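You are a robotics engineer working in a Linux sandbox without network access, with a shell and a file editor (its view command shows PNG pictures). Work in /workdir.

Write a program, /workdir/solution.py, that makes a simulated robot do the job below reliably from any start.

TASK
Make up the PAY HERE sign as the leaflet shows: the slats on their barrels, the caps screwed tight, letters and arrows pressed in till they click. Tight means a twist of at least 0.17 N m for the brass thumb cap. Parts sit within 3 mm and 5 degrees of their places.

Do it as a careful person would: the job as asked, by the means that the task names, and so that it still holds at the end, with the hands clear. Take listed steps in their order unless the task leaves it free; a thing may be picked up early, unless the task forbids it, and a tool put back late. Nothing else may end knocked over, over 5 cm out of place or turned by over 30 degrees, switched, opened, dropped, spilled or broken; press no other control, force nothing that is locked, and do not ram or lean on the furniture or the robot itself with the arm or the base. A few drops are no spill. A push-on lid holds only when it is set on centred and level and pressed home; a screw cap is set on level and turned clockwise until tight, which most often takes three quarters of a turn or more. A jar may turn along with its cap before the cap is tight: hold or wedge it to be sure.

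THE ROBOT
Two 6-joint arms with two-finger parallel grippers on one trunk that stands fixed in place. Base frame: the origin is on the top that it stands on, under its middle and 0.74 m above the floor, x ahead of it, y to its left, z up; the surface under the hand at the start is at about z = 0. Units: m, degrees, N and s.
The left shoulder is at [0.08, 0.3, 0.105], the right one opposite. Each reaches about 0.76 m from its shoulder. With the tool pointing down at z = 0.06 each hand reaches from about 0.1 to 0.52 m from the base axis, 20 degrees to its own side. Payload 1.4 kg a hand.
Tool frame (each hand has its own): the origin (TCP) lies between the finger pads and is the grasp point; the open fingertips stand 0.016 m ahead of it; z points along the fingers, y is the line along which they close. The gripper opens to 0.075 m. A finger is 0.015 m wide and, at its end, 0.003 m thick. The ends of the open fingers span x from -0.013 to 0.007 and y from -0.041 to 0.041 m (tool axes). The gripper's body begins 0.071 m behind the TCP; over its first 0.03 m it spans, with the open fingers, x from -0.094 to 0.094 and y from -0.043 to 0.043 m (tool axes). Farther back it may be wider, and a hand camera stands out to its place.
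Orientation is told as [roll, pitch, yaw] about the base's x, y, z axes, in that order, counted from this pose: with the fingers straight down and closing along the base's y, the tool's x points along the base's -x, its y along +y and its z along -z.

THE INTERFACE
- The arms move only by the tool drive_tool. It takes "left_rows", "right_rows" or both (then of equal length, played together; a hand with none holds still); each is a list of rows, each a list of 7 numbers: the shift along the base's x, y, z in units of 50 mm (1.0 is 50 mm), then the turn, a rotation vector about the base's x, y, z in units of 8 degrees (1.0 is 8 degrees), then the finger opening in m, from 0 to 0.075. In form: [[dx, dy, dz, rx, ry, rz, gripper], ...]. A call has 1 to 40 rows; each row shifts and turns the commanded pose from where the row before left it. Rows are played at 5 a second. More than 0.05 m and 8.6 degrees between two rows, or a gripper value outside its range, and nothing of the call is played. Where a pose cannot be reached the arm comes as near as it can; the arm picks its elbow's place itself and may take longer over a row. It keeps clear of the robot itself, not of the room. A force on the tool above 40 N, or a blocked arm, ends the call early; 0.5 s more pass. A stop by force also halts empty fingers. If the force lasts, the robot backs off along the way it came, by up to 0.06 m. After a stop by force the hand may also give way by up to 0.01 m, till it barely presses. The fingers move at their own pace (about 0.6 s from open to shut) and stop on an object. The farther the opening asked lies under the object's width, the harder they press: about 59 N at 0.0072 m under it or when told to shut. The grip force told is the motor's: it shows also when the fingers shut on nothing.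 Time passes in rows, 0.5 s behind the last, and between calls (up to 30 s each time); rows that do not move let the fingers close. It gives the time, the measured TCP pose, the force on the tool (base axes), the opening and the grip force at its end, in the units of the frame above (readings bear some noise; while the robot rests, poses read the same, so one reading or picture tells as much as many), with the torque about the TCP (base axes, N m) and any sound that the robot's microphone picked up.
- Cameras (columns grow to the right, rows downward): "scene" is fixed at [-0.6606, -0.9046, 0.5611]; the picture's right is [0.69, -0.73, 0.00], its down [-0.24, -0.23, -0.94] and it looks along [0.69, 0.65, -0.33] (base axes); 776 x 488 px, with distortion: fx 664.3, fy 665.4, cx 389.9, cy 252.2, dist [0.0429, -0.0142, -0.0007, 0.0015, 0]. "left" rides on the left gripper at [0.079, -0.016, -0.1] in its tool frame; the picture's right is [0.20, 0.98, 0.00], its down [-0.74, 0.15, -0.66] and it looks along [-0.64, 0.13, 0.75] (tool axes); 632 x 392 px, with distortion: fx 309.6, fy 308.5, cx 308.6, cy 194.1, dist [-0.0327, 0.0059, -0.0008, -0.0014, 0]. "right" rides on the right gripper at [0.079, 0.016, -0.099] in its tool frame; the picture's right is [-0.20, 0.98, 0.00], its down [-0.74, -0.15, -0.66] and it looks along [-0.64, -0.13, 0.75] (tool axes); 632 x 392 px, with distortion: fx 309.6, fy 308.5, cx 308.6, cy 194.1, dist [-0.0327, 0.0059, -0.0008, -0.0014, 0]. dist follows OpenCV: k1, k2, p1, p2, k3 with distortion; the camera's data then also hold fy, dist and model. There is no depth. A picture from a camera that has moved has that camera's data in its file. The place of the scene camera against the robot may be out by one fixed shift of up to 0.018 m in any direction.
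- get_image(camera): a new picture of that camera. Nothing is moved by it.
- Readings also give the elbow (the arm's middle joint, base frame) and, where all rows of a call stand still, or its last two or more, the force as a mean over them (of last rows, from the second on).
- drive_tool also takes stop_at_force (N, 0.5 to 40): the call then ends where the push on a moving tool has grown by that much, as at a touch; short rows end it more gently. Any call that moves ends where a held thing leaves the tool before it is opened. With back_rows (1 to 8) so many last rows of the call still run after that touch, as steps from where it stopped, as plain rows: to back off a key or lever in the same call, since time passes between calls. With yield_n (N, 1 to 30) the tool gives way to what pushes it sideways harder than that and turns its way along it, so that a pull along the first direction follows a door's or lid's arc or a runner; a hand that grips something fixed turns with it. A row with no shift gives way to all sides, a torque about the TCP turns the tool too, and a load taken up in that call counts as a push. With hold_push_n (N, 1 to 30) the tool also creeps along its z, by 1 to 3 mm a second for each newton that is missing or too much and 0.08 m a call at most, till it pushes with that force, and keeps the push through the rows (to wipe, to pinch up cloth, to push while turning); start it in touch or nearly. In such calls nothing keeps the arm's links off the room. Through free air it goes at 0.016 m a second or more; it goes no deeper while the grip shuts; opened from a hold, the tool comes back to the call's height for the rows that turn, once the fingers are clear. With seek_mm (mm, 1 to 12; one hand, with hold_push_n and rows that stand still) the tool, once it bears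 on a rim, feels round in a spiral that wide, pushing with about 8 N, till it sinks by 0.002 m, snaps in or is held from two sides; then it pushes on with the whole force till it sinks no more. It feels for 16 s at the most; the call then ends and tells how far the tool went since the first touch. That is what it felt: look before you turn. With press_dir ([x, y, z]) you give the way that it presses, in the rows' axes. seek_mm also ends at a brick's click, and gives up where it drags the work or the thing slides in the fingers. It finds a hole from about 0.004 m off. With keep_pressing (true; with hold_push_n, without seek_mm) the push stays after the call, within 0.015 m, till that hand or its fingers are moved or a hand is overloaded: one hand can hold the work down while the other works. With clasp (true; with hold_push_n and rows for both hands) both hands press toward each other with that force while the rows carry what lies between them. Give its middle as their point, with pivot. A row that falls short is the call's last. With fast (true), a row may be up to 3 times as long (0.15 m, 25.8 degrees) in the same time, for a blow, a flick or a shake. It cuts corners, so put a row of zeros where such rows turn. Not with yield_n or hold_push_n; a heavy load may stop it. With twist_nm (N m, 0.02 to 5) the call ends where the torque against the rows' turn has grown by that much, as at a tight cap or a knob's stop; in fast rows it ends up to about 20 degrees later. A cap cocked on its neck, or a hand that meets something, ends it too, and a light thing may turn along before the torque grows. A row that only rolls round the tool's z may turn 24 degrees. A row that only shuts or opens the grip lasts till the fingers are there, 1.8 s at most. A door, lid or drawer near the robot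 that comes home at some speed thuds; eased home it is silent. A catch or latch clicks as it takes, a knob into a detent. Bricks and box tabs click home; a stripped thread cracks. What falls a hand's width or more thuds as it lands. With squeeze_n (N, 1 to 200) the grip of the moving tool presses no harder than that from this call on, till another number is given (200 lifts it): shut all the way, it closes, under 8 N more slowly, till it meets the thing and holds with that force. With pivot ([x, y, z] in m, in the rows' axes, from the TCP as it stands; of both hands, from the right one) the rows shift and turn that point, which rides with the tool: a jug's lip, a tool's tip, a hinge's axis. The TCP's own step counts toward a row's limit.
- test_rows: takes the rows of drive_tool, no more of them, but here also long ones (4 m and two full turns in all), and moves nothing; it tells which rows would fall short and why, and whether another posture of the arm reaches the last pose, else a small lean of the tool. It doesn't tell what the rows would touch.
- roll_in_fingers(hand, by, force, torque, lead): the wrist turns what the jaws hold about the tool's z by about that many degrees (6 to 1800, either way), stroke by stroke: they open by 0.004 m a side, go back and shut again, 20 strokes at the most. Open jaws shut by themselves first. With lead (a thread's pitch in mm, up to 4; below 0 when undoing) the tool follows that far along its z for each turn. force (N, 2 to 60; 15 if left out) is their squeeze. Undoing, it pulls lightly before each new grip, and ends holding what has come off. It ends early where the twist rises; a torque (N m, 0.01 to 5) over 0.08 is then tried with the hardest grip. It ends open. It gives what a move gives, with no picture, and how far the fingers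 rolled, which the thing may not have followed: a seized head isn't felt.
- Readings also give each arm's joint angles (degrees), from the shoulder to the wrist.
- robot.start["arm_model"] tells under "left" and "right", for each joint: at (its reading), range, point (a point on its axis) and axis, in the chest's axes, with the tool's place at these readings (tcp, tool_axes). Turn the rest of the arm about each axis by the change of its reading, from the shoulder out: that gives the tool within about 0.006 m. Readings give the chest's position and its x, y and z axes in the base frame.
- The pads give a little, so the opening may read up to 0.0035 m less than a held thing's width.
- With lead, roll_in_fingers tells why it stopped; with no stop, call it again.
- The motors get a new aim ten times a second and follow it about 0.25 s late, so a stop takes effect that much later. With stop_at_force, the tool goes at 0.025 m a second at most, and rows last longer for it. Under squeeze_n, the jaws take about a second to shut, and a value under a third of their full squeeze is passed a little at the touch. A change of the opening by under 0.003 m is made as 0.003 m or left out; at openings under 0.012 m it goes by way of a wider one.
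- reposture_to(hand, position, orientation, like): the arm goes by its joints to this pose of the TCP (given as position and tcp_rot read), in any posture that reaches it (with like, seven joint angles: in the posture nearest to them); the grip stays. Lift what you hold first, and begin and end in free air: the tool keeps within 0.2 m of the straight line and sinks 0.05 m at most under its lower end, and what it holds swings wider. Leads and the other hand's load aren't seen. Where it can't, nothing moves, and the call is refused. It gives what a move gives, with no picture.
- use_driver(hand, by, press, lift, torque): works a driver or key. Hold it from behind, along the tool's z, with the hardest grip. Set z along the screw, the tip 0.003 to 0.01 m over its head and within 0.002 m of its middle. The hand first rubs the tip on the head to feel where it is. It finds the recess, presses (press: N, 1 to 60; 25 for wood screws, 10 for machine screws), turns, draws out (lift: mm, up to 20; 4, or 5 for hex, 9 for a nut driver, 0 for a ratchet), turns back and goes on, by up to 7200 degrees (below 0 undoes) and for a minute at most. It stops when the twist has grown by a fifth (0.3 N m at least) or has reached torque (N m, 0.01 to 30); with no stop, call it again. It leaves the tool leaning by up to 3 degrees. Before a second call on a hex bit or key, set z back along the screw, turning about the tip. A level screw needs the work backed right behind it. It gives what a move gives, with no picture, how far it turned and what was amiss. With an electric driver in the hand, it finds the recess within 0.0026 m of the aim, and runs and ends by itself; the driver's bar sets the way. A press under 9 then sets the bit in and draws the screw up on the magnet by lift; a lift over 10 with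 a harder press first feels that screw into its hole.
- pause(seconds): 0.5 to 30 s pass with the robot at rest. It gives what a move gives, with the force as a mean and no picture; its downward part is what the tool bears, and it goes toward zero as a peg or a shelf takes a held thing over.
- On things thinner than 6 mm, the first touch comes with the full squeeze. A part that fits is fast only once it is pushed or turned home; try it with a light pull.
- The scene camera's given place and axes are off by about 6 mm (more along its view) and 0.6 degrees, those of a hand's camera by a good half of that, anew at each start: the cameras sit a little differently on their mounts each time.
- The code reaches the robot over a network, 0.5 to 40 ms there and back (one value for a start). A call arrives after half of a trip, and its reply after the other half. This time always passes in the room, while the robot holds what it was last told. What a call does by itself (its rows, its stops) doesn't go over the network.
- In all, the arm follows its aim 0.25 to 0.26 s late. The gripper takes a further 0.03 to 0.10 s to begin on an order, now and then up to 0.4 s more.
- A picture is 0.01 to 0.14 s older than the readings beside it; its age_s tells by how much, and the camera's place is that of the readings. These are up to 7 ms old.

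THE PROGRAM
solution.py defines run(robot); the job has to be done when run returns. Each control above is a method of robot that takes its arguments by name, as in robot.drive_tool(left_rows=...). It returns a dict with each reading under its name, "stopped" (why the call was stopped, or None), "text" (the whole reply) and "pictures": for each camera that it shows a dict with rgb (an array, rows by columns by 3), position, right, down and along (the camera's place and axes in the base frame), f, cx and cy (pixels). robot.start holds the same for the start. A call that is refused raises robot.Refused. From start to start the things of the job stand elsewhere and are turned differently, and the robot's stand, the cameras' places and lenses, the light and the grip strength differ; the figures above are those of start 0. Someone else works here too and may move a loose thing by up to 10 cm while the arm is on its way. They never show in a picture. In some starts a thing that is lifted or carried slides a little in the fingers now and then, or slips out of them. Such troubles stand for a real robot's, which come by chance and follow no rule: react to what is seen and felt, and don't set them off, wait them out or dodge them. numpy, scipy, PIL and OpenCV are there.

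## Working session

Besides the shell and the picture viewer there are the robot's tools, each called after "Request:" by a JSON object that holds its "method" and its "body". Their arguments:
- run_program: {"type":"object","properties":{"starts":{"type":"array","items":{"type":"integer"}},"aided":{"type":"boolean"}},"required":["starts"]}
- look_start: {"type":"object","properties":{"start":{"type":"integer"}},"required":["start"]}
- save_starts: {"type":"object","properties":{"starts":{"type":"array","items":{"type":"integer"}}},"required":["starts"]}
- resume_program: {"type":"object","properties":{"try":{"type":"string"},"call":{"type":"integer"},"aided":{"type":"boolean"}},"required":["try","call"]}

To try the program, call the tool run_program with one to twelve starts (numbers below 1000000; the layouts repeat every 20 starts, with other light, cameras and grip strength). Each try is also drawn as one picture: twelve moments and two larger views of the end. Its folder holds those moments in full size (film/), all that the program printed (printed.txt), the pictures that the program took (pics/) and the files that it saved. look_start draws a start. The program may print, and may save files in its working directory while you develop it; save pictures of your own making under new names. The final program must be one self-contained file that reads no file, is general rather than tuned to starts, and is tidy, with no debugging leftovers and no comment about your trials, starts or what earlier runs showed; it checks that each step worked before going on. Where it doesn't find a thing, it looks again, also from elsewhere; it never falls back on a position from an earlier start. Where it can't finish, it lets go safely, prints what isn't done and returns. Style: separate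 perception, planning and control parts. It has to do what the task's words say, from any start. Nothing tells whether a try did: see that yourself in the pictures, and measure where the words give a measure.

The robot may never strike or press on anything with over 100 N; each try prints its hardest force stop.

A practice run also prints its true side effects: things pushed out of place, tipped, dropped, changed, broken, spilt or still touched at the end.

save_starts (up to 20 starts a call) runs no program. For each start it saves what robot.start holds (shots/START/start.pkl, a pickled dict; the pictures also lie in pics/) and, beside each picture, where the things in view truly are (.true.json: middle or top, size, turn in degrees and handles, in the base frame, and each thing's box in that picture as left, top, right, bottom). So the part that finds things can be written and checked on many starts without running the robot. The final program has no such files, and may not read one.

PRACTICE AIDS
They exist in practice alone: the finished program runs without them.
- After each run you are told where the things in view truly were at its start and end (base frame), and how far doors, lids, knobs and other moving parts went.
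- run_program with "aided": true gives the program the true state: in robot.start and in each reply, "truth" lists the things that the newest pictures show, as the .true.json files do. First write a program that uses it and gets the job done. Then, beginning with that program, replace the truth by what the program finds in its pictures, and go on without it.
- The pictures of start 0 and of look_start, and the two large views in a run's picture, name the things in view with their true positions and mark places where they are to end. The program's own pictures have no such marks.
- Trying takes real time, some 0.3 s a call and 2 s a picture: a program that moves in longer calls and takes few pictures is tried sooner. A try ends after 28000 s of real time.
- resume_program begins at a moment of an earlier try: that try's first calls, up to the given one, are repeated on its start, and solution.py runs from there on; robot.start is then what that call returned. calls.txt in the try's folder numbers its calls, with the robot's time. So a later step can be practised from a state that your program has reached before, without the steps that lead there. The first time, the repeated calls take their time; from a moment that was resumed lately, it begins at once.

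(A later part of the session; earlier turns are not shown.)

```bash
cd /workdir && cat src/80_skills.py
```

```text
# =====================================================================
# Control: looking, travelling, taking and setting down
# =====================================================================

@dataclass(eq=False)
class Hold:
    """A part in the fingers, and the slot that it is meant for."""
    arm: Arm
    part: Part
    slot: Slot
    grasp: Grasp
    inside: np.ndarray   # the part in the tool's axes
    anchor: np.ndarray   # the same, as it was when it last came to rest between the pads
    threaded: bool = False

    @property
    def pose(self):
        return self.arm.pose @ self.inside

    @property
    def gripped(self):
        return self.arm.opening > min(0.6 * self.grasp.width, 0.015)

    def tool_for(self, T):
        return T @ inv(self.inside)


class Handler:
    """Moves one arm at a time, with the other one parked."""

    def __init__(self, robot):
        self.world = World()
        self.planner = Planner(self.world)
        self.arms = {hand: Arm(robot, hand, self.world.estimator) for hand in HANDS}
        self.arm, self.hold = self.arms["left"], None
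        self.attempt = None   # the tool pose that is being tried

    # ----- travelling

    def use(self, hand):
        if hand != self.arm.hand:
            self.park()
            self.arm = self.arms[hand]
        return self.arm

    def park(self):
        if norm(self.arm.q - mirrored(self.arm.hand, PARKED)) > 5 * DEG:
            self.travel(mirrored(self.arm.hand, PARKED))

    def travel(self, goal, opening=None):
        """Goes through free air to a pose or to joint readings."""
        arm, hold = self.arm, self.hold
        q = goal if goal.ndim == 1 else inverse(arm.hand, arm.reading_for(goal))
        load = apply(hold.inside, skin(hold.part.kind)) if hold else ()
        way = self.planner.route(arm.hand, arm.q, q, max(arm.opening, opening or 0), load)
        if arm.swing(*way, opening=opening) and np.abs(arm.q - q).max() > 6 * DEG:
            raise Setback("the way was blocked")

    def rise(self, height):
        """Draws the hand straight up at first, as far as the arm allows, and then clear."""
        arm = self.arm
        straight = [raised(arm.pose, z) for z in (0.005, 0.01, 0.015) if self.planner.slack(arm.hand, raised(arm.pose, z)) > 0]
        arm.go(*straight[-1:], self.planner.reachable_above(arm.hand, arm.pose, height, arm.opening), pace=0.008)

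    # ----- looking

    def look(self):
        view = self.arm.picture()
        self.world.take_in(view, [apply(self.hold.inside, corners(self.hold.part.kind))] if self.hold else [])
        return view

    def survey(self):
        views = []
        for hand, arm in self.arms.items():
            arm.swing(mirrored(hand, PARKED), opening=0)
        for hand, arm in self.arms.items():
            for q in SURVEY:
                arm.swing(mirrored(hand, q))
                views.append(arm.picture())
            arm.swing(mirrored(hand, PARKED))
        self.world.set_out(views)

    def search(self):
        """Looks from one place after another while something is missing and may yet be found."""
        world, views = self.world, []
        while world.missing() and (lookout := self.planner.next_lookout(self.arm.hand)):
            log('SEARCH', world.missing(), lookout[0], lookout[1] / DEG, 'doubt', world.doubt.sum())  #D
            self.use(lookout[0])
            self.travel(lookout[1], opening=0.01)
            views.append(self.look())
            for slat in world.astray & set(SLATS):
                world.find_slat(views[-1], slat)
            if "plate" in world.astray:
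                world.find_plate(views)
            world.spot_parts(views[-1])

    def relocate(self, part):
        if not self.world.find_again(self.look(), part):
            raise Setback(f"the {part.kind} is not where it was")

    def feel(self):
        """Measures how the part sits in the fingers, and where the hand is."""
        hold = self.hold
        view = self.look()
        found = hold.gripped and in_fingers(view, hold.part.kind, hold.inside, hold.anchor, hold.grasp.square)
        if not found:
            raise Setback(f"the {hold.part.kind} does not sit in the fingers as it should")
        log('  feel', hold.part.kind, mm(difference(PAD_MIDDLE, found[0] @ inv(hold.inside) @ PAD_MIDDLE)), 'SLID' if found[1] else '', 'w', self.arm.opening * 1000)  #D
        log_fit(view, hold.part.kind, inv(view.mount) @ found[0])  #D
        hold.inside, slid = found
        if slid:
            hold.anchor = hold.inside

    # ----- taking and setting down

    def pinch(self, part, slot, grasp):
        """Comes down round a part and shuts the fingers on it."""
        arm, self.attempt = self.arm, part.pose @ grasp.offset
        self.travel(self.planner.reachable_above(arm.hand, self.attempt, 0.05, grasp.opening), grasp.opening)
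        self.relocate(part)
        arm.go(raised(part.pose @ grasp.offset, 0.019))
        self.relocate(part)
        goal = part.pose @ grasp.offset
        arm.settle(raised(goal, 0.016))
        arm.go(goal, pace=0.006)
        arm.settle(goal)
        log('  at grasp', mm(difference(goal, arm.pose)), 'F', arm.force)  #D
        if norm(difference(goal, arm.pose)[:3]) > 0.004:
            raise Setback(f"the fingers did not get round the {part.kind}")
        miss = difference(arm.pose, goal)[:3]
        arm.grip(0)
        log('  gripped', arm.opening * 1000, 'of', grasp.width * 1000, mm(difference(goal, arm.pose)), 'F', arm.force)  #D
        if not -0.005 < arm.opening - grasp.width < (0.003 if grasp.square else 0.01):
            raise Setback(f"the {part.kind} is not in the fingers")
        inside = moved(inv(grasp.settled), miss * (1, 0, 1))
        self.world.remove(part)
        self.hold = Hold(arm, part, slot, grasp, inside, inside)

    def lift(self):
        self.arm.go(raised(self.arm.pose, LIFT), pace=0.008)
        self.feel()

    def release(self, T):
        """Lets go of the part, which should then have the pose T, and draws the hand back."""
        hold, self.hold = self.hold, None
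        hold.part.pose, hold.part.quality = T, 0.9
        self.world.add(hold.part)
        self.arm.grip(hold.grasp.opening)
        self.rise(0.045 if hold.part.kind == "barrel" else 0.035)

    def set_down(self):
        """Puts the part where it can best be taken for its slot."""
        arm, hold, kind = self.arm, self.hold, self.hold.part.kind
        place = self.planner.resting_place(arm.hand, hold.part, replace(hold.grasp, offset=inv(hold.inside)), hold.slot)
        log('  set down at', mm(place))  #D
        self.attempt = hold.tool_for(place)
        self.travel(hold.tool_for(raised(place, LIFT)))
        with contextlib.suppress(Setback):
            self.feel()
        if not hold.gripped:
            raise Setback(f"the {kind} slipped out of the fingers")
        arm.go(hold.tool_for(raised(place, 0.004)), pace=0.006)
        arm.settle(hold.tool_for(raised(place, 0.004)), 0.0015)
        arm.go(hold.tool_for(raised(place, -0.003)), pace=0.003, pushing=True)
        log('  down', mm(difference(place, hold.pose)), 'F', arm.force)  #D
        self.release(self.world.rests(kind, *hold.pose[:2, 3], yaw_of(hold.pose))[0])
        self.relocate(hold.part)

    def recover(self):
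        """Gets the hand empty and into free air after a setback."""
        hold = self.hold
        if self.attempt is not None and (not hold or hold.gripped):
            self.planner.failures.append((self.arm.hand, self.attempt))
        self.attempt = None
        if hold and not hold.gripped:
            self.world.mislay(hold.part, hold.pose[:3, 3])
            self.hold = None
        elif hold and hold.threaded:
            return self.release(hold.part.pose)
        if not self.hold:
            self.arm.grip(max(self.arm.asked_opening, self.arm.opening + 0.012))
        self.rise(0.045)
        if self.hold:
            self.set_down()
```

```bash
cd /workdir && cat src/85_fitting.py src/90_job.py
```

```text
# =====================================================================
# Control: fitting the parts
# =====================================================================

AIMS = np.vstack([(0, 0), (0, 0), circle(0.0015, 4), (0, 0), circle(0.0028, 6)])   # round the seat, try by try
TIGHT_TWIST = 0.17


class Fitter(Handler):
    def hover(self, aim, height):
        """Brings the part over its seat, by what the camera shows."""
        arm, hold, world = self.arm, self.hold, self.world
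        for _ in range(3):
            self.feel()
            if world.lost & set(world.sign()) and not world.seen & set(world.sign()):
                world.mislay(Part("plate", None), world.estimator.poses["plate"][:3, 3])
                raise Setback("the plate is not where it was")
            seat = world.place_of(hold.slot) @ flat(*aim, 0)
            if min(self.planner.slack(arm.hand, hold.tool_for(T)) for T in (seat, raised(seat, height))) < -1 * DEG:
                raise Setback(f"the {hold.part.kind} cannot be fitted with this grip")
            miss = difference(raised(seat, height), hold.pose)
            log('  hover', mm(miss))  #D
            if norm(miss[:2]) < 0.001 and abs(miss[2]) < 0.002 and norm(miss[3:]) < 1 * DEG:
                break
            arm.go(hold.tool_for(raised(seat, height)), pace=0.008)
            arm.settle(hold.tool_for(raised(seat, height)), 0.0007, 2)
        return seat

    def has_sunk(self):
        hold = self.hold
        if hold.part.kind in SLATS:   # a slat that rests on one stud swings in the fingers
            self.feel()
        log('  sunk?', mm(difference(raised(self.world.place_of(hold.slot), LEAD_IN[hold.part.kind]), hold.pose)), (self.world.heights_in(hold.slot, hold.pose) - LEAD_IN[hold.part.kind]) * 1000, 'F', self.arm.force)  #D
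        depth = 0.002 if hold.part.kind == "cap" else 0.0032
        return self.world.heights_in(hold.slot, hold.pose).max() < LEAD_IN[hold.part.kind] - depth

    def rub(self, middle, radius):
        """Rubs the part round in a small circle, turning it a little to and fro."""
        angles = np.linspace(0, 2 * np.pi, 11)
        sway = (0.8 if self.hold.part.kind in SLATS else 2.5) * DEG
        ring = [middle @ flat(radius * np.cos(a), radius * np.sin(a), 0, sway * np.sin(2.5 * a)) for a in angles]
        self.arm.go(*map(self.hold.tool_for, ring + [middle]), pushing=True)

    def engage(self):
        """Gets the part onto its studs, or its pegs into their holes."""
        arm, hold = self.arm, self.hold
        lead, wide = LEAD_IN[hold.part.kind], hold.part.kind in SLATS
        self.travel(hold.tool_for(raised(self.world.place_of(hold.slot), lead + 0.012)))
        for aim in AIMS:
            seat = self.hover(aim, lead + (0.005 if wide else 0.003))
            pushed = raised(seat, lead - (0.008 if wide else 0.006))
            arm.go(hold.tool_for(pushed), pace=0.003, hold=2, pushing=True)
            middle = moved(pushed, (seat - hold.pose)[:3, 3] * (1, 1, 0))
            for radius in (0.0025, 0.004, 0.0055):
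                if self.has_sunk():
                    return
                self.rub(middle, radius)
            if self.has_sunk():
                return
            arm.go(hold.tool_for(raised(seat, lead + 0.006)), pace=0.004)
        raise Setback(f"the {hold.part.kind} does not go into its place")

    def lower(self):
        """Slides a barrel or a slat down its studs."""
        hold = self.hold
        seat = self.world.place_of(hold.slot)
        self.arm.go(hold.tool_for(raised(seat, -0.004)), pace=0.004, hold=2, pushing=True)
        if hold.part.kind in SLATS or self.world.heights_in(hold.slot, hold.pose).max() > 0.002:
            self.arm.press(12, rows=8)
        log('  lowered', mm(difference(seat, hold.pose)), 'F', self.arm.force)  #D
        self.release(seat)
        self.relocate(hold.part)

    def press_home(self):
        """Presses a letter in till it clicks, or is found to be fast."""
        arm, hold = self.arm, self.hold
        for force in (18, 28):
            if not arm.clicked:
                arm.press(force, rows=14)
                log('  pressed', force, mm(difference(self.world.place_of(hold.slot), hold.pose)), 'F', arm.force, arm.clicked)  #D
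        if not arm.clicked:
            arm.go(hold.tool_for(raised(self.world.place_of(hold.slot), 0.008)), pace=0.003, pushing=True)
            self.feel()
            log('  pulled', mm(difference(self.world.place_of(hold.slot), hold.pose)), 'F', arm.force)  #D
            if self.world.heights_in(hold.slot, hold.pose).max() > 0.0025:
                raise Setback(f"the {hold.part.kind} did not click in")
        self.release(self.world.place_of(hold.slot))
        self.world.fill(hold.slot, hold.part)

    def turn_cap(self, start, end, height, **options):
        """Turns the hand about the cap's stud, from one angle to another."""
        hold = self.hold
        seat = raised(self.world.place_of(hold.slot), height)
        angles = np.linspace(start, end, int(abs(end - start) / (6.5 * DEG)) + 2)[1:]
        return self.arm.go(*(hold.tool_for(seat @ pose(rz(angle))) for angle in angles), **options)

    def cap_angle(self, least, most):
        middle = (least + most) / 2
        return middle + wrap(yaw_of(inv(self.world.place_of(self.hold.slot)) @ self.hold.pose) - middle)

    def tighten(self, angle, least, idle):
        """Turns on in small steps till the twist is well over what is asked; idle is what a loose cap reads."""
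        twists = []
        while len(twists) < 8 and angle > least - 4 * DEG:
            self.turn_cap(angle, angle - 4 * DEG, -0.004, hold=2, pushing=True)
            angle -= 4 * DEG
            twists.append(self.arm.moment[2] - idle)
            log('    twist', angle / DEG, self.cap_angle(angle, angle) / DEG, self.arm.moment * 100, 'F', self.arm.force)  #D
            if len(twists) > 1 and min(twists[-2:]) > TIGHT_TWIST + 0.1:
                return True
        return len(twists) == 8 and np.median(twists[-4:]) > TIGHT_TWIST + 0.04

    def regrip(self, start, end, height):
        """Lets go of the cap, turns the hand back and takes the cap again."""
        arm, hold = self.arm, self.hold
        arm.grip(hold.grasp.opening)
        hold.inside = hold.anchor = inv(hold.grasp.offset)
        self.turn_cap(start, end, height + 0.001)
        self.look()
        arm.settle(hold.tool_for(raised(self.world.place_of(hold.slot), height) @ pose(rz(end))), 0.001)
        arm.grip(0)
        if not hold.gripped:
            raise Setback("the cap is not in the fingers")

    def screw(self):
        """Screws a cap down stroke by stroke, and tightens it. Its height is kept by counting the turns."""
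        arm, hold, world = self.arm, self.hold, self.world
        least, most = self.planner.stroke(arm.hand, world.place_of(hold.slot), hold.grasp)
        height, idle = world.heights_in(hold.slot, hold.part.pose)[0] if hold.threaded else THREAD_LENGTH, [0.0]
        log('  stroke', least / DEG, most / DEG)  #D
        for _ in range(int(2200 * DEG / (most - least)) + 3):
            start = self.cap_angle(least, most)
            stopped = self.turn_cap(start, least, height - 0.0025, hold=2, pushing=True, twist_nm=0.2)
            angle = self.cap_angle(least, most)
            height = max(0.0, height - THREAD_PITCH * (start - angle) / (2 * np.pi))
            log('  turned', (start - angle) / DEG, 'height', height * 1000, mm(difference(world.place_of(hold.slot), hold.pose))[:5], 'M', arm.moment * 100, 'F', arm.force)  #D
            if not hold.threaded and world.heights_in(hold.slot, hold.pose)[0] > THREAD_LENGTH + 0.0015:
                self.turn_cap(angle, most, LEAD_IN["cap"], pushing=True)
                raise Setback("the cap did not take the thread")
            hold.threaded, hold.part.pose = True, raised(world.place_of(hold.slot), height)
            if not stopped:
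                idle.append(arm.moment[2])
            elif height < THREAD_LENGTH / 2 and self.tighten(angle, least, max(0.0, np.median(idle))):
                self.release(world.place_of(hold.slot))
                return world.fill(hold.slot, hold.part)
            self.regrip(self.cap_angle(least, most), most, height)
        raise Setback("the cap does not get tight")

    def mount(self, seat):
        """Fits the part in the fingers, so that it ends in the pose seat."""
        hold, world = self.hold, self.world
        begun = world.slot_under(hold.part) is hold.slot
        if begun and hold.part.kind in BRASS + ("H",):
            seat = seat @ pose(rz(yaw_of(inv(seat) @ hold.pose)))
        hold.slot.offset = hold.slot.offset @ pose(rz(yaw_of(inv(world.place_of(hold.slot)) @ seat)))
        hold.threaded = begun and hold.part.kind == "cap"
        self.attempt, self.arm.clicked = hold.tool_for(seat), False
        if not begun:
            self.lift()
            self.engage()
        world.estimator.loosen(world.sign(), spread(0.7, 0, 0, 0.2))
        {"cap": self.screw, **dict.fromkeys(LETTERS, self.press_home)}.get(hold.part.kind, self.lower)()


# =====================================================================
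# The job
# =====================================================================

TRIPS_PER_STEP = 24


class SignMaker(Fitter):
    def note_seated(self, slots):
        """Barrels and slats need nothing more than to lie in their places."""
        world = self.world
        for slot, part in itertools.product(slots, world.stock()):
            if (slot.kind == part.kind and slot.kind in SLATS + ("barrel",) and not slot.done
                    and world.sits_in(slot, part.pose) and world.heights_in(slot, part.pose).max() < 0.003):
                world.fill(slot, part)

    def carry_out(self, part, slot, carry):
        self.use(carry.hand)
        self.pinch(part, slot, carry.grasp)
        if carry.final:
            self.mount(carry.goal)
        else:
            with contextlib.suppress(Setback):
                self.lift()
            self.set_down()
        self.attempt = None

    def complete(self, slots):
        """Fills the slots of one step, and tells whether that worked."""
        troubled, looked_again = False, False
        for _ in range(TRIPS_PER_STEP):
            try:
                if troubled:
                    self.recover()
                    troubled = False
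                self.search()
                if "plate" not in self.world.astray:
                    self.note_seated(slots)
                open_slots = [slot for slot in slots if not slot.done]
                if not open_slots:
                    return True
                plan = "plate" not in self.world.astray and self.planner.next_carry(open_slots)
                if plan:
                    log('PLAN', plan[0].kind, mm(plan[0].pose)[:3], 'slot', self.world.slots.index(plan[1]), plan[2].hand, 'cost', plan[2].cost, 'final' if plan[2].final else 'STAGED', 'tilt', plan[2].grasp.tilt / DEG, 'w', plan[2].grasp.width * 1000, '' if plan[2].grasp.square else 'ROUGH')  #D
                    self.carry_out(*plan)
                elif looked_again:
                    break
                else:
                    self.world.doubt[:], looked_again = 1, True
            except Setback as setback:
                log('SETBACK', setback)  #D
                troubled = True
        return False

    def make_sign(self):
        self.survey()
        log('FOUND', [(p.kind, round(p.quality, 2)) for p in self.world.loose])  #D
        for slots in self.world.steps:
            checkpoint(self, str(self.world.steps.index(slots)))  #D
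            if not self.complete(slots):
                break

    def withdraw(self):
        """Leaves both hands empty and clear of the work."""
        for action in [self.recover] * 2 * bool(self.hold) + [self.park]:
            with contextlib.suppress(Setback):
                action()


def run(robot):
    robot = begin(robot)  #D
    maker = SignMaker(robot)
    maker.make_sign()
    maker.withdraw()
    undone = [slot.kind for slot in maker.world.slots if not slot.done]
    print("Not fitted: " + ", ".join(undone) if undone else "The sign is made up.")
    log('END', undone)  #D
```

```bash
cd /workdir && cat src/55_world.py
```

```text
# =====================================================================
# Perception: the state of the bench
# =====================================================================

@dataclass(eq=False)
class Slot:
    """A part's place in the finished sign, given in the axes of the plate or of a slat."""
    kind: str
    carrier: str
    offset: np.ndarray
    done: bool = False


@dataclass(eq=False)
class Part:
    kind: str
    pose: np.ndarray
    quality: float = 1.0

    @property
    def body(self):
        return apply(self.pose, corners(self.kind))


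def sign_steps():
    """The places of the sign, step by step in the leaflet's order."""
    return [[Slot("barrel", "plate", flat(*stud, BARREL_HEIGHT)) for stud in STUDS],
            [Slot(slat, "plate", flat(0, ROW_Y[slat], SLAT_TOP)) for slat in SLATS],
            [Slot("cap", "plate", flat(*stud, SLAT_TOP + CAP_HEIGHT)) for stud in STUDS],
            *([Slot(kind, slat, flat(letter_x(slat, i), 0, LETTER_BODY)) for i, kind in enumerate(ROWS[slat])]
              for slat in SLATS)]


SPOTS = Grid(np.array([-0.09, -0.81]), (28, 55), 0.03).points(0.01).reshape(-1, 3)
SPOTS = SPOTS[np.min([norm(SPOTS - base) for base in BASE.values()], axis=0) < 0.64]


def clearness(view, camera, cover):
    """How well each spot of the bench would show, from 0 to 1, if this view's camera had that pose."""
    inside = apply(inv(camera), SPOTS)
    free = (view.sample(cover, view.project(inside), cv2.INTER_NEAREST, HIDDEN) < HIDDEN) & (inside[:, 2] > 0.02)
    return free * (camera[2, 3] > 0.55 * norm(inside)) * np.clip((0.55 - norm(inside)) / 0.2, 0, 1)


class World:
    def __init__(self):
        self.estimator = Estimator()
        self.steps = sign_steps()
        self.slots = sum(self.steps, [])
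        self.loose = []                     # small parts that lie about
        self.astray = set(LANDMARKS)        # landmarks that are in the fingers or have to be looked for
        self.seen, self.lost = set(), set()  # landmarks that the last picture showed, or should have shown
        self.doubt = np.ones(len(SPOTS))    # for each spot, how likely it hides something
        self.fixed = np.zeros(FINE.shape, np.float32)
        self.white, self.last_view = {}, {}

    # ----- what is where

    def place_of(self, slot):
        return self.estimator.poses[slot.carrier] @ slot.offset

    def landmarks(self):
        """The landmarks whose places are known; the plate counts even while it has to be looked at again."""
        return [name for name in self.estimator.poses if name == "plate" or name not in self.astray]

    def sign(self):
        """The landmarks that are one piece with the plate."""
        return ["plate"] + [slot.kind for slot in self.slots if slot.done and slot.kind in SLATS]

    def studs(self):
        return [apply(self.estimator.poses["plate"],
                      np.vstack([at_height(circle(STUD_RADIUS, 8, stud), z) for z in (0, STUD_LENGTH)]))
                for stud in STUDS if "plate" in self.estimator.poses]

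    def fitted(self):
        """The small parts that are fast in their slots."""
        return [Part(slot.kind, self.place_of(slot)) for slot in self.slots if slot.done and slot.kind not in SLATS]

    def bodies(self, without=None):
        """Clouds of points round everything that belongs to the job."""
        things = [Part(name, self.estimator.poses[name]) for name in self.landmarks() if not without or name != without.kind]
        return [part.body for part in things + self.loose + self.fitted() if part is not without] + self.studs()

    def heights(self, without=None):
        heights = self.fixed.copy()
        for body in self.bodies(without):
            area = FINE.hull(body)
            heights[area] = np.maximum(heights[area], body[:, 2].max())
        return heights

    def stock(self):
        """The parts that are known to lie about."""
        return self.loose + [Part(name, self.estimator.poses[name]) for name in self.landmarks() if name not in self.sign()]

    def missing(self):
        """The kinds of which too few have been found."""
        wanted = Counter(slot.kind for slot in self.slots if not slot.done)
        return set(wanted - Counter(part.kind for part in self.stock())) | (self.astray & {"plate"})

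    def floor(self, x, y, without=None):
        """The height of the top at this place, and whether it has holes for pegs."""
        floor = float(FINE.value(self.fixed, (x, y)))
        floor = floor if floor < PEGBOARD_HEIGHT + 0.001 else 0.0
        holed = floor > PEGBOARD_HEIGHT - 0.001
        for name in set(self.landmarks()) - {without}:
            T = self.estimator.poses[name]
            if np.all(np.abs(apply(inv(T), (x, y, 0))[:2]) < footprint(name).max(axis=0)) and T[2, 3] > floor:
                floor, holed = T[2, 3], name in SLATS
        return floor, holed

    def rests(self, kind, x, y, yaw):
        """The poses in which a part may lie at this place."""
        floor, holed = self.floor(x, y, kind)
        poses = [resting(kind, x, y, yaw, floor)]
        if kind in LEAN:
            poses.append(flat(x, y, floor + HEIGHT[kind], yaw))
        if holed and kind in LETTERS:
            poses.append(flat(x, y, floor + LETTER_BODY, yaw))
        return [moved(T, (x - T[0, 3], y - T[1, 3], 0)) for T in poses]

    def heights_in(self, slot, T):
        """How high a part with the pose T stands over its seat, at each of its holes or pegs."""
        points = [(-STUD_X, 0), (STUD_X, 0)] if slot.kind in SLATS else PEGS.get(slot.kind, [(0, 0)])
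        return apply(inv(self.place_of(slot)) @ T, at_height(points, 0))[:, 2]

    def sits_in(self, slot, T):
        """Whether a part with the pose T has gone onto the studs or into the holes of this slot."""
        T_in_slot = inv(self.place_of(slot)) @ T
        order = {"H": 2, "barrel": 360, "cap": 360}.get(slot.kind, 1)
        return (norm(T_in_slot[:2, 3]) < 0.0035 and abs(wrap(yaw_of(T_in_slot) * order)) < order * 5 * DEG
                and np.all(np.abs(self.heights_in(slot, T)) < LEAD_IN[slot.kind] - 0.0015))

    def slot_under(self, part):
        """The open slot that this part has gone into, if any."""
        return next((slot for slot in self.slots if slot.kind == part.kind and not slot.done
                     and slot.carrier in self.sign() and self.sits_in(slot, part.pose)), None)

    # ----- changes

    def remove(self, part):
        if part.kind in LANDMARKS:
            self.astray.add(part.kind)
        elif part in self.loose:
            self.loose.remove(part)

    def add(self, part):
        if part.kind in SLATS:
            self.estimator.put(part.kind, part.pose, spread(2, 2, 0.6, 1))
            self.astray.discard(part.kind)
        else:
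            self.loose.append(part)

    def fill(self, slot, part):
        slot.done = True
        if part in self.loose:
            self.loose.remove(part)

    def mislay(self, part, where):
        """Notes that a thing has to be looked for, most likely near this point."""
        self.remove(part)
        self.doubt += 0.1 + 6 * np.exp(-0.5 * (norm(SPOTS[:, :2] - where[:2]) / 0.08) ** 2)

    # ----- plate and slats

    def set_out(self, views):
        """Learns the arms' errors and the whole bench from the first pictures."""
        estimator = self.estimator
        for hand in HANDS:
            self.white[hand] = table_colour([view for view in views if view.hand == hand])
        for view in views:
            view.white, self.last_view[view.hand] = self.white[view.hand], view
            estimator.admit(view)
            self.check_mount(view)
            for slat in SLATS:
                self.find_slat(view, slat, on_table=True)
        self.find_plate(views)
        for view in views:
            estimator.admit(view)
            self.track(view, set(self.landmarks()) & {"plate"})
        self.fixed = fixed_heights(views, [Part(name, estimator.poses[name]).body for name in self.landmarks()])
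        for view in views:
            self.spot_parts(view)

    def check_mount(self, view):
        X, covariance = self.estimator.expect(view, None)
        fit = fit_edges(view, functools.partial(finger_edges, opening=view.opening), X, covariance,
                        np.full(view.rgb.shape[:2], -1, np.float32), (10, 6, 3, 2, 1.5))
        if fit and fit.found > 0.88:
            self.estimator.observe(view, None, replace(fit, weight=fit.weight / 3, misfit=fit.misfit / 3))

    def find_slat(self, view, slat, on_table=False):
        fit = find_slat(view, slat, SLAT_SIZE[2] + np.arange(1 if on_table else 3) * 0.025)
        if fit is None:
            return False
        if slat in self.astray or self.estimator.surprise(view, slat, fit) > 80:
            T = view.camera @ fit.X
            if on_table or T[2, 3] < SLAT_SIZE[2] + 0.004 and tilt_of(T) < 2 * DEG:
                self.estimator.put(slat, flat(*T[:2, 3], SLAT_SIZE[2], yaw_of(T)), spread(50, 0.1, 0.03, 10))
            else:
                self.estimator.put(slat, T, spread(50, 20, 10, 10))
            self.astray.discard(slat)
        self.estimator.observe(view, slat, fit)
        return True

    def find_plate(self, views):
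        """Finds the plate anew: by a slat on it in the last picture, or while it is bare by its colour in all."""
        mounted = [slot for slot in self.slots if slot.kind in self.sign()]
        guess = None if mounted else plate_guess(views)
        for slot in mounted:
            if fit := find_slat(views[-1], slot.kind, [PLATE_SIZE[2] + SLAT_TOP]):
                guess = views[-1].camera @ fit.X @ inv(slot.offset)
        if guess is None:
            return
        self.estimator.put("plate", flat(*guess[:2, 3], PLATE_SIZE[2], yaw_of(guess)), spread(0, 0.1, 0.03, 0))
        for slot in mounted:
            self.estimator.put(slot.kind, self.place_of(slot), spread(0.7, 0.3, 0.1, 0.3))
        self.estimator.loosen(self.sign(), spread(5, 0, 0, 1.5))
        self.astray.discard("plate")

    def edges_of(self, name, eye):
        """The edges of a landmark, with those of the letters on it."""
        letters = [model_edges(slot.kind, apply(inv(slot.offset), eye)).placed(slot.offset)[::3]
                   for slot in self.slots if slot.done and slot.carrier == name and slot.kind in LETTERS]
        return Edges.join([model_edges(name, eye)] + letters)

    def track(self, view, names, held=()):
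        """Fits the landmarks where they are expected."""
        self.seen, self.lost = set(), set()
        for name in sorted(names, key=lambda name: name == "plate"):
            cover = view.cover(self.bodies(without=Part(name, None)) + list(held), grow=4)
            edges_from = functools.partial(self.edges_of, name)
            X, covariance = self.estimator.expect(view, name)
            sure = np.sqrt(np.trace(covariance[:3, :3])) < 0.003
            fit = fit_edges(view, edges_from, X, covariance, cover, (4, 3, 2, 1.5) if sure else (8, 6, 4, 3, 2, 1.5))
            if fit is None or fit.count / max(fit.found, 0.01) < 25 and fit.shown < 0.2:
                continue
            if fit.found < 0.7:
                wide = fit_edges(view, edges_from, X, covariance + np.diag(spread(6, 0, 0, 1.7) ** 2), cover,
                                 (14, 10, 7, 4, 3, 2, 1.5))
                fit = wide if wide and wide.found > max(0.7, fit.found + 0.15) else fit
            surprise = self.estimator.surprise(view, name, fit)
            log('  track', name, (round(fit.found, 2), round(fit.shown, 2), fit.count), 'sur', round(surprise))  #D
            log_fit(view, name, fit.X)  #D
            if fit.found < (0.5 if name == "plate" and surprise < 30 else 0.7):
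                self.lost.add(name)
                continue
            if surprise > 50:
                self.estimator.loosen(self.sign() if name in self.sign() else [name], spread(10, 0.5, 0.2, 3))
            self.estimator.observe(view, name, fit)
            self.seen.add(name)
        if self.seen & set(self.sign()):
            self.astray.discard("plate")

    def take_in(self, view, held=()):
        """Takes up a new picture; held are clouds of points in the tool's axes."""
        view.white, self.last_view[view.hand] = self.white[view.hand], view
        self.estimator.admit(view)
        self.track(view, self.landmarks(), [apply(view.tool, points) for points in held])

    # ----- small parts

    def capped(self, view, slot):
        """Whether there is a cap on this slot's stud; None if the picture does not tell."""
        if not self.seen & set(self.sign()):
            return None
        return shows_brass(view, raised(self.place_of(slot), LEAD_IN["cap"] - CAP_HEIGHT), view.cover(grow=5))

    def find_again(self, view, part):
        """Measures a part anew; if it is gone, notes what else the picture shows."""
        if part.kind in SLATS:
            found = part.kind in self.seen or self.find_slat(view, part.kind)
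            T = self.estimator.poses[part.kind]
        elif part.kind == "cap" and (slot := self.slot_under(part)):
            found = self.capped(view, slot) is not False
            T = raised(self.place_of(slot), self.heights_in(slot, part.pose)[0])
        else:
            T, fit = measure(view, part.kind, part.pose, view.cover(self.bodies(without=part)), 0.005)
            found = fit is not None and fit.found > 0.6
            log('    measured', part.kind, fit and (round(fit.found, 2), round(fit.shown, 2), round(fit.strain)), mm(difference(part.pose, T)))  #D
            fit and log_fit(view, part.kind, fit.X)  #D
        if not found:
            self.mislay(part, part.pose[:3, 3])
            self.spot_parts(view)
            return False
        stayed = gap(T, part.pose) < 0.012
        part.pose = T @ pose(rz(yaw_of(part.pose) - yaw_of(T))) if part.kind in BRASS else T
        return stayed

    def guesses(self, view, point, kinds):
        """The kinds and poses of the parts that may show as the patch at this point."""
        pixel = view.pixels(point)
        if kinds == BRASS:
            for kind in kinds:
                x, y, _ = view.ground(pixel, self.floor(*point[:2])[0] + 0.6 * HEIGHT[kind])[0]
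                yield kind, self.rests(kind, x, y, 0.0)[0]
            return
        z = self.rests("E", *point[:2], 0)[-1][2, 3]
        for kind, x, y, yaw in letter_guesses(view, view.ground(pixel, z)[0], kinds, z):
            for T in self.rests(kind, x, y, yaw):
                yield kind, pose(T[:3, :3], view.ground(view.pixels(np.array([x, y, z])), T[2, 3])[0])

    def identify(self, view, point, kinds, cover):
        """The part that explains the patch at this point best, be it low on the bench or up on a slat of the sign."""
        high = view.ground(view.pixels(point), PLATE_SIZE[2] + SLAT_TOP + 0.012)[0]
        points = [point] + [high] * bool(self.floor(*high[:2])[0] > SLAT_TOP)
        best = Part(None, None, 0.0)
        for kind, guess in itertools.chain(*(self.guesses(view, point, kinds) for point in points)):
            T, fit = measure(view, kind, guess, cover, 0.006 if kind in BRASS else 0.003)
            if quality(fit) > best.quality:
                best = Part(kind, T, quality(fit))
        return best

    def spot_caps(self, view):
        """Adds the caps that have come to sit on the studs of the sign, and returns all that do."""
        slots = [slot for slot in self.slots if slot.kind == "cap" and not slot.done and set(SLATS) < set(self.sign())]
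        for slot in slots:
            if slot not in map(self.slot_under, self.loose) and self.capped(view, slot):
                self.add(Part("cap", raised(self.place_of(slot), THREAD_LENGTH)))
        return [part for part in self.loose if slots and self.slot_under(part) in slots]

    def spot_parts(self, view):
        """Adds the loose parts that this picture shows."""
        self.doubt *= 1 - 0.85 * clearness(view, view.camera, view.cover(grow=15))
        cover, placed = view.cover(self.studs()), self.fitted() + self.spot_caps(view)
        for point, kinds in part_seeds(view, view.cover([part.body for part in placed]) < 0):
            known = [part for part in self.loose if norm(part.pose[:2, 3] - point[:2]) < 0.022 and part.kind in kinds]
            if FINE.value(self.fixed, point) > 0.03 or any(part.quality > 0.96 for part in known):
                continue
            part = self.identify(view, point, kinds, cover)
            if part.quality < 0.66 or any(norm((other.pose - part.pose)[:3, 3]) < 0.02 for other in placed):
                continue
            rivals = [other for other in self.loose if gap(other.pose, part.pose) < 0.018 and other not in placed]
            if all(part.quality > other.quality for other in rivals):
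                self.loose = [other for other in self.loose if other not in rivals] + [part]
```

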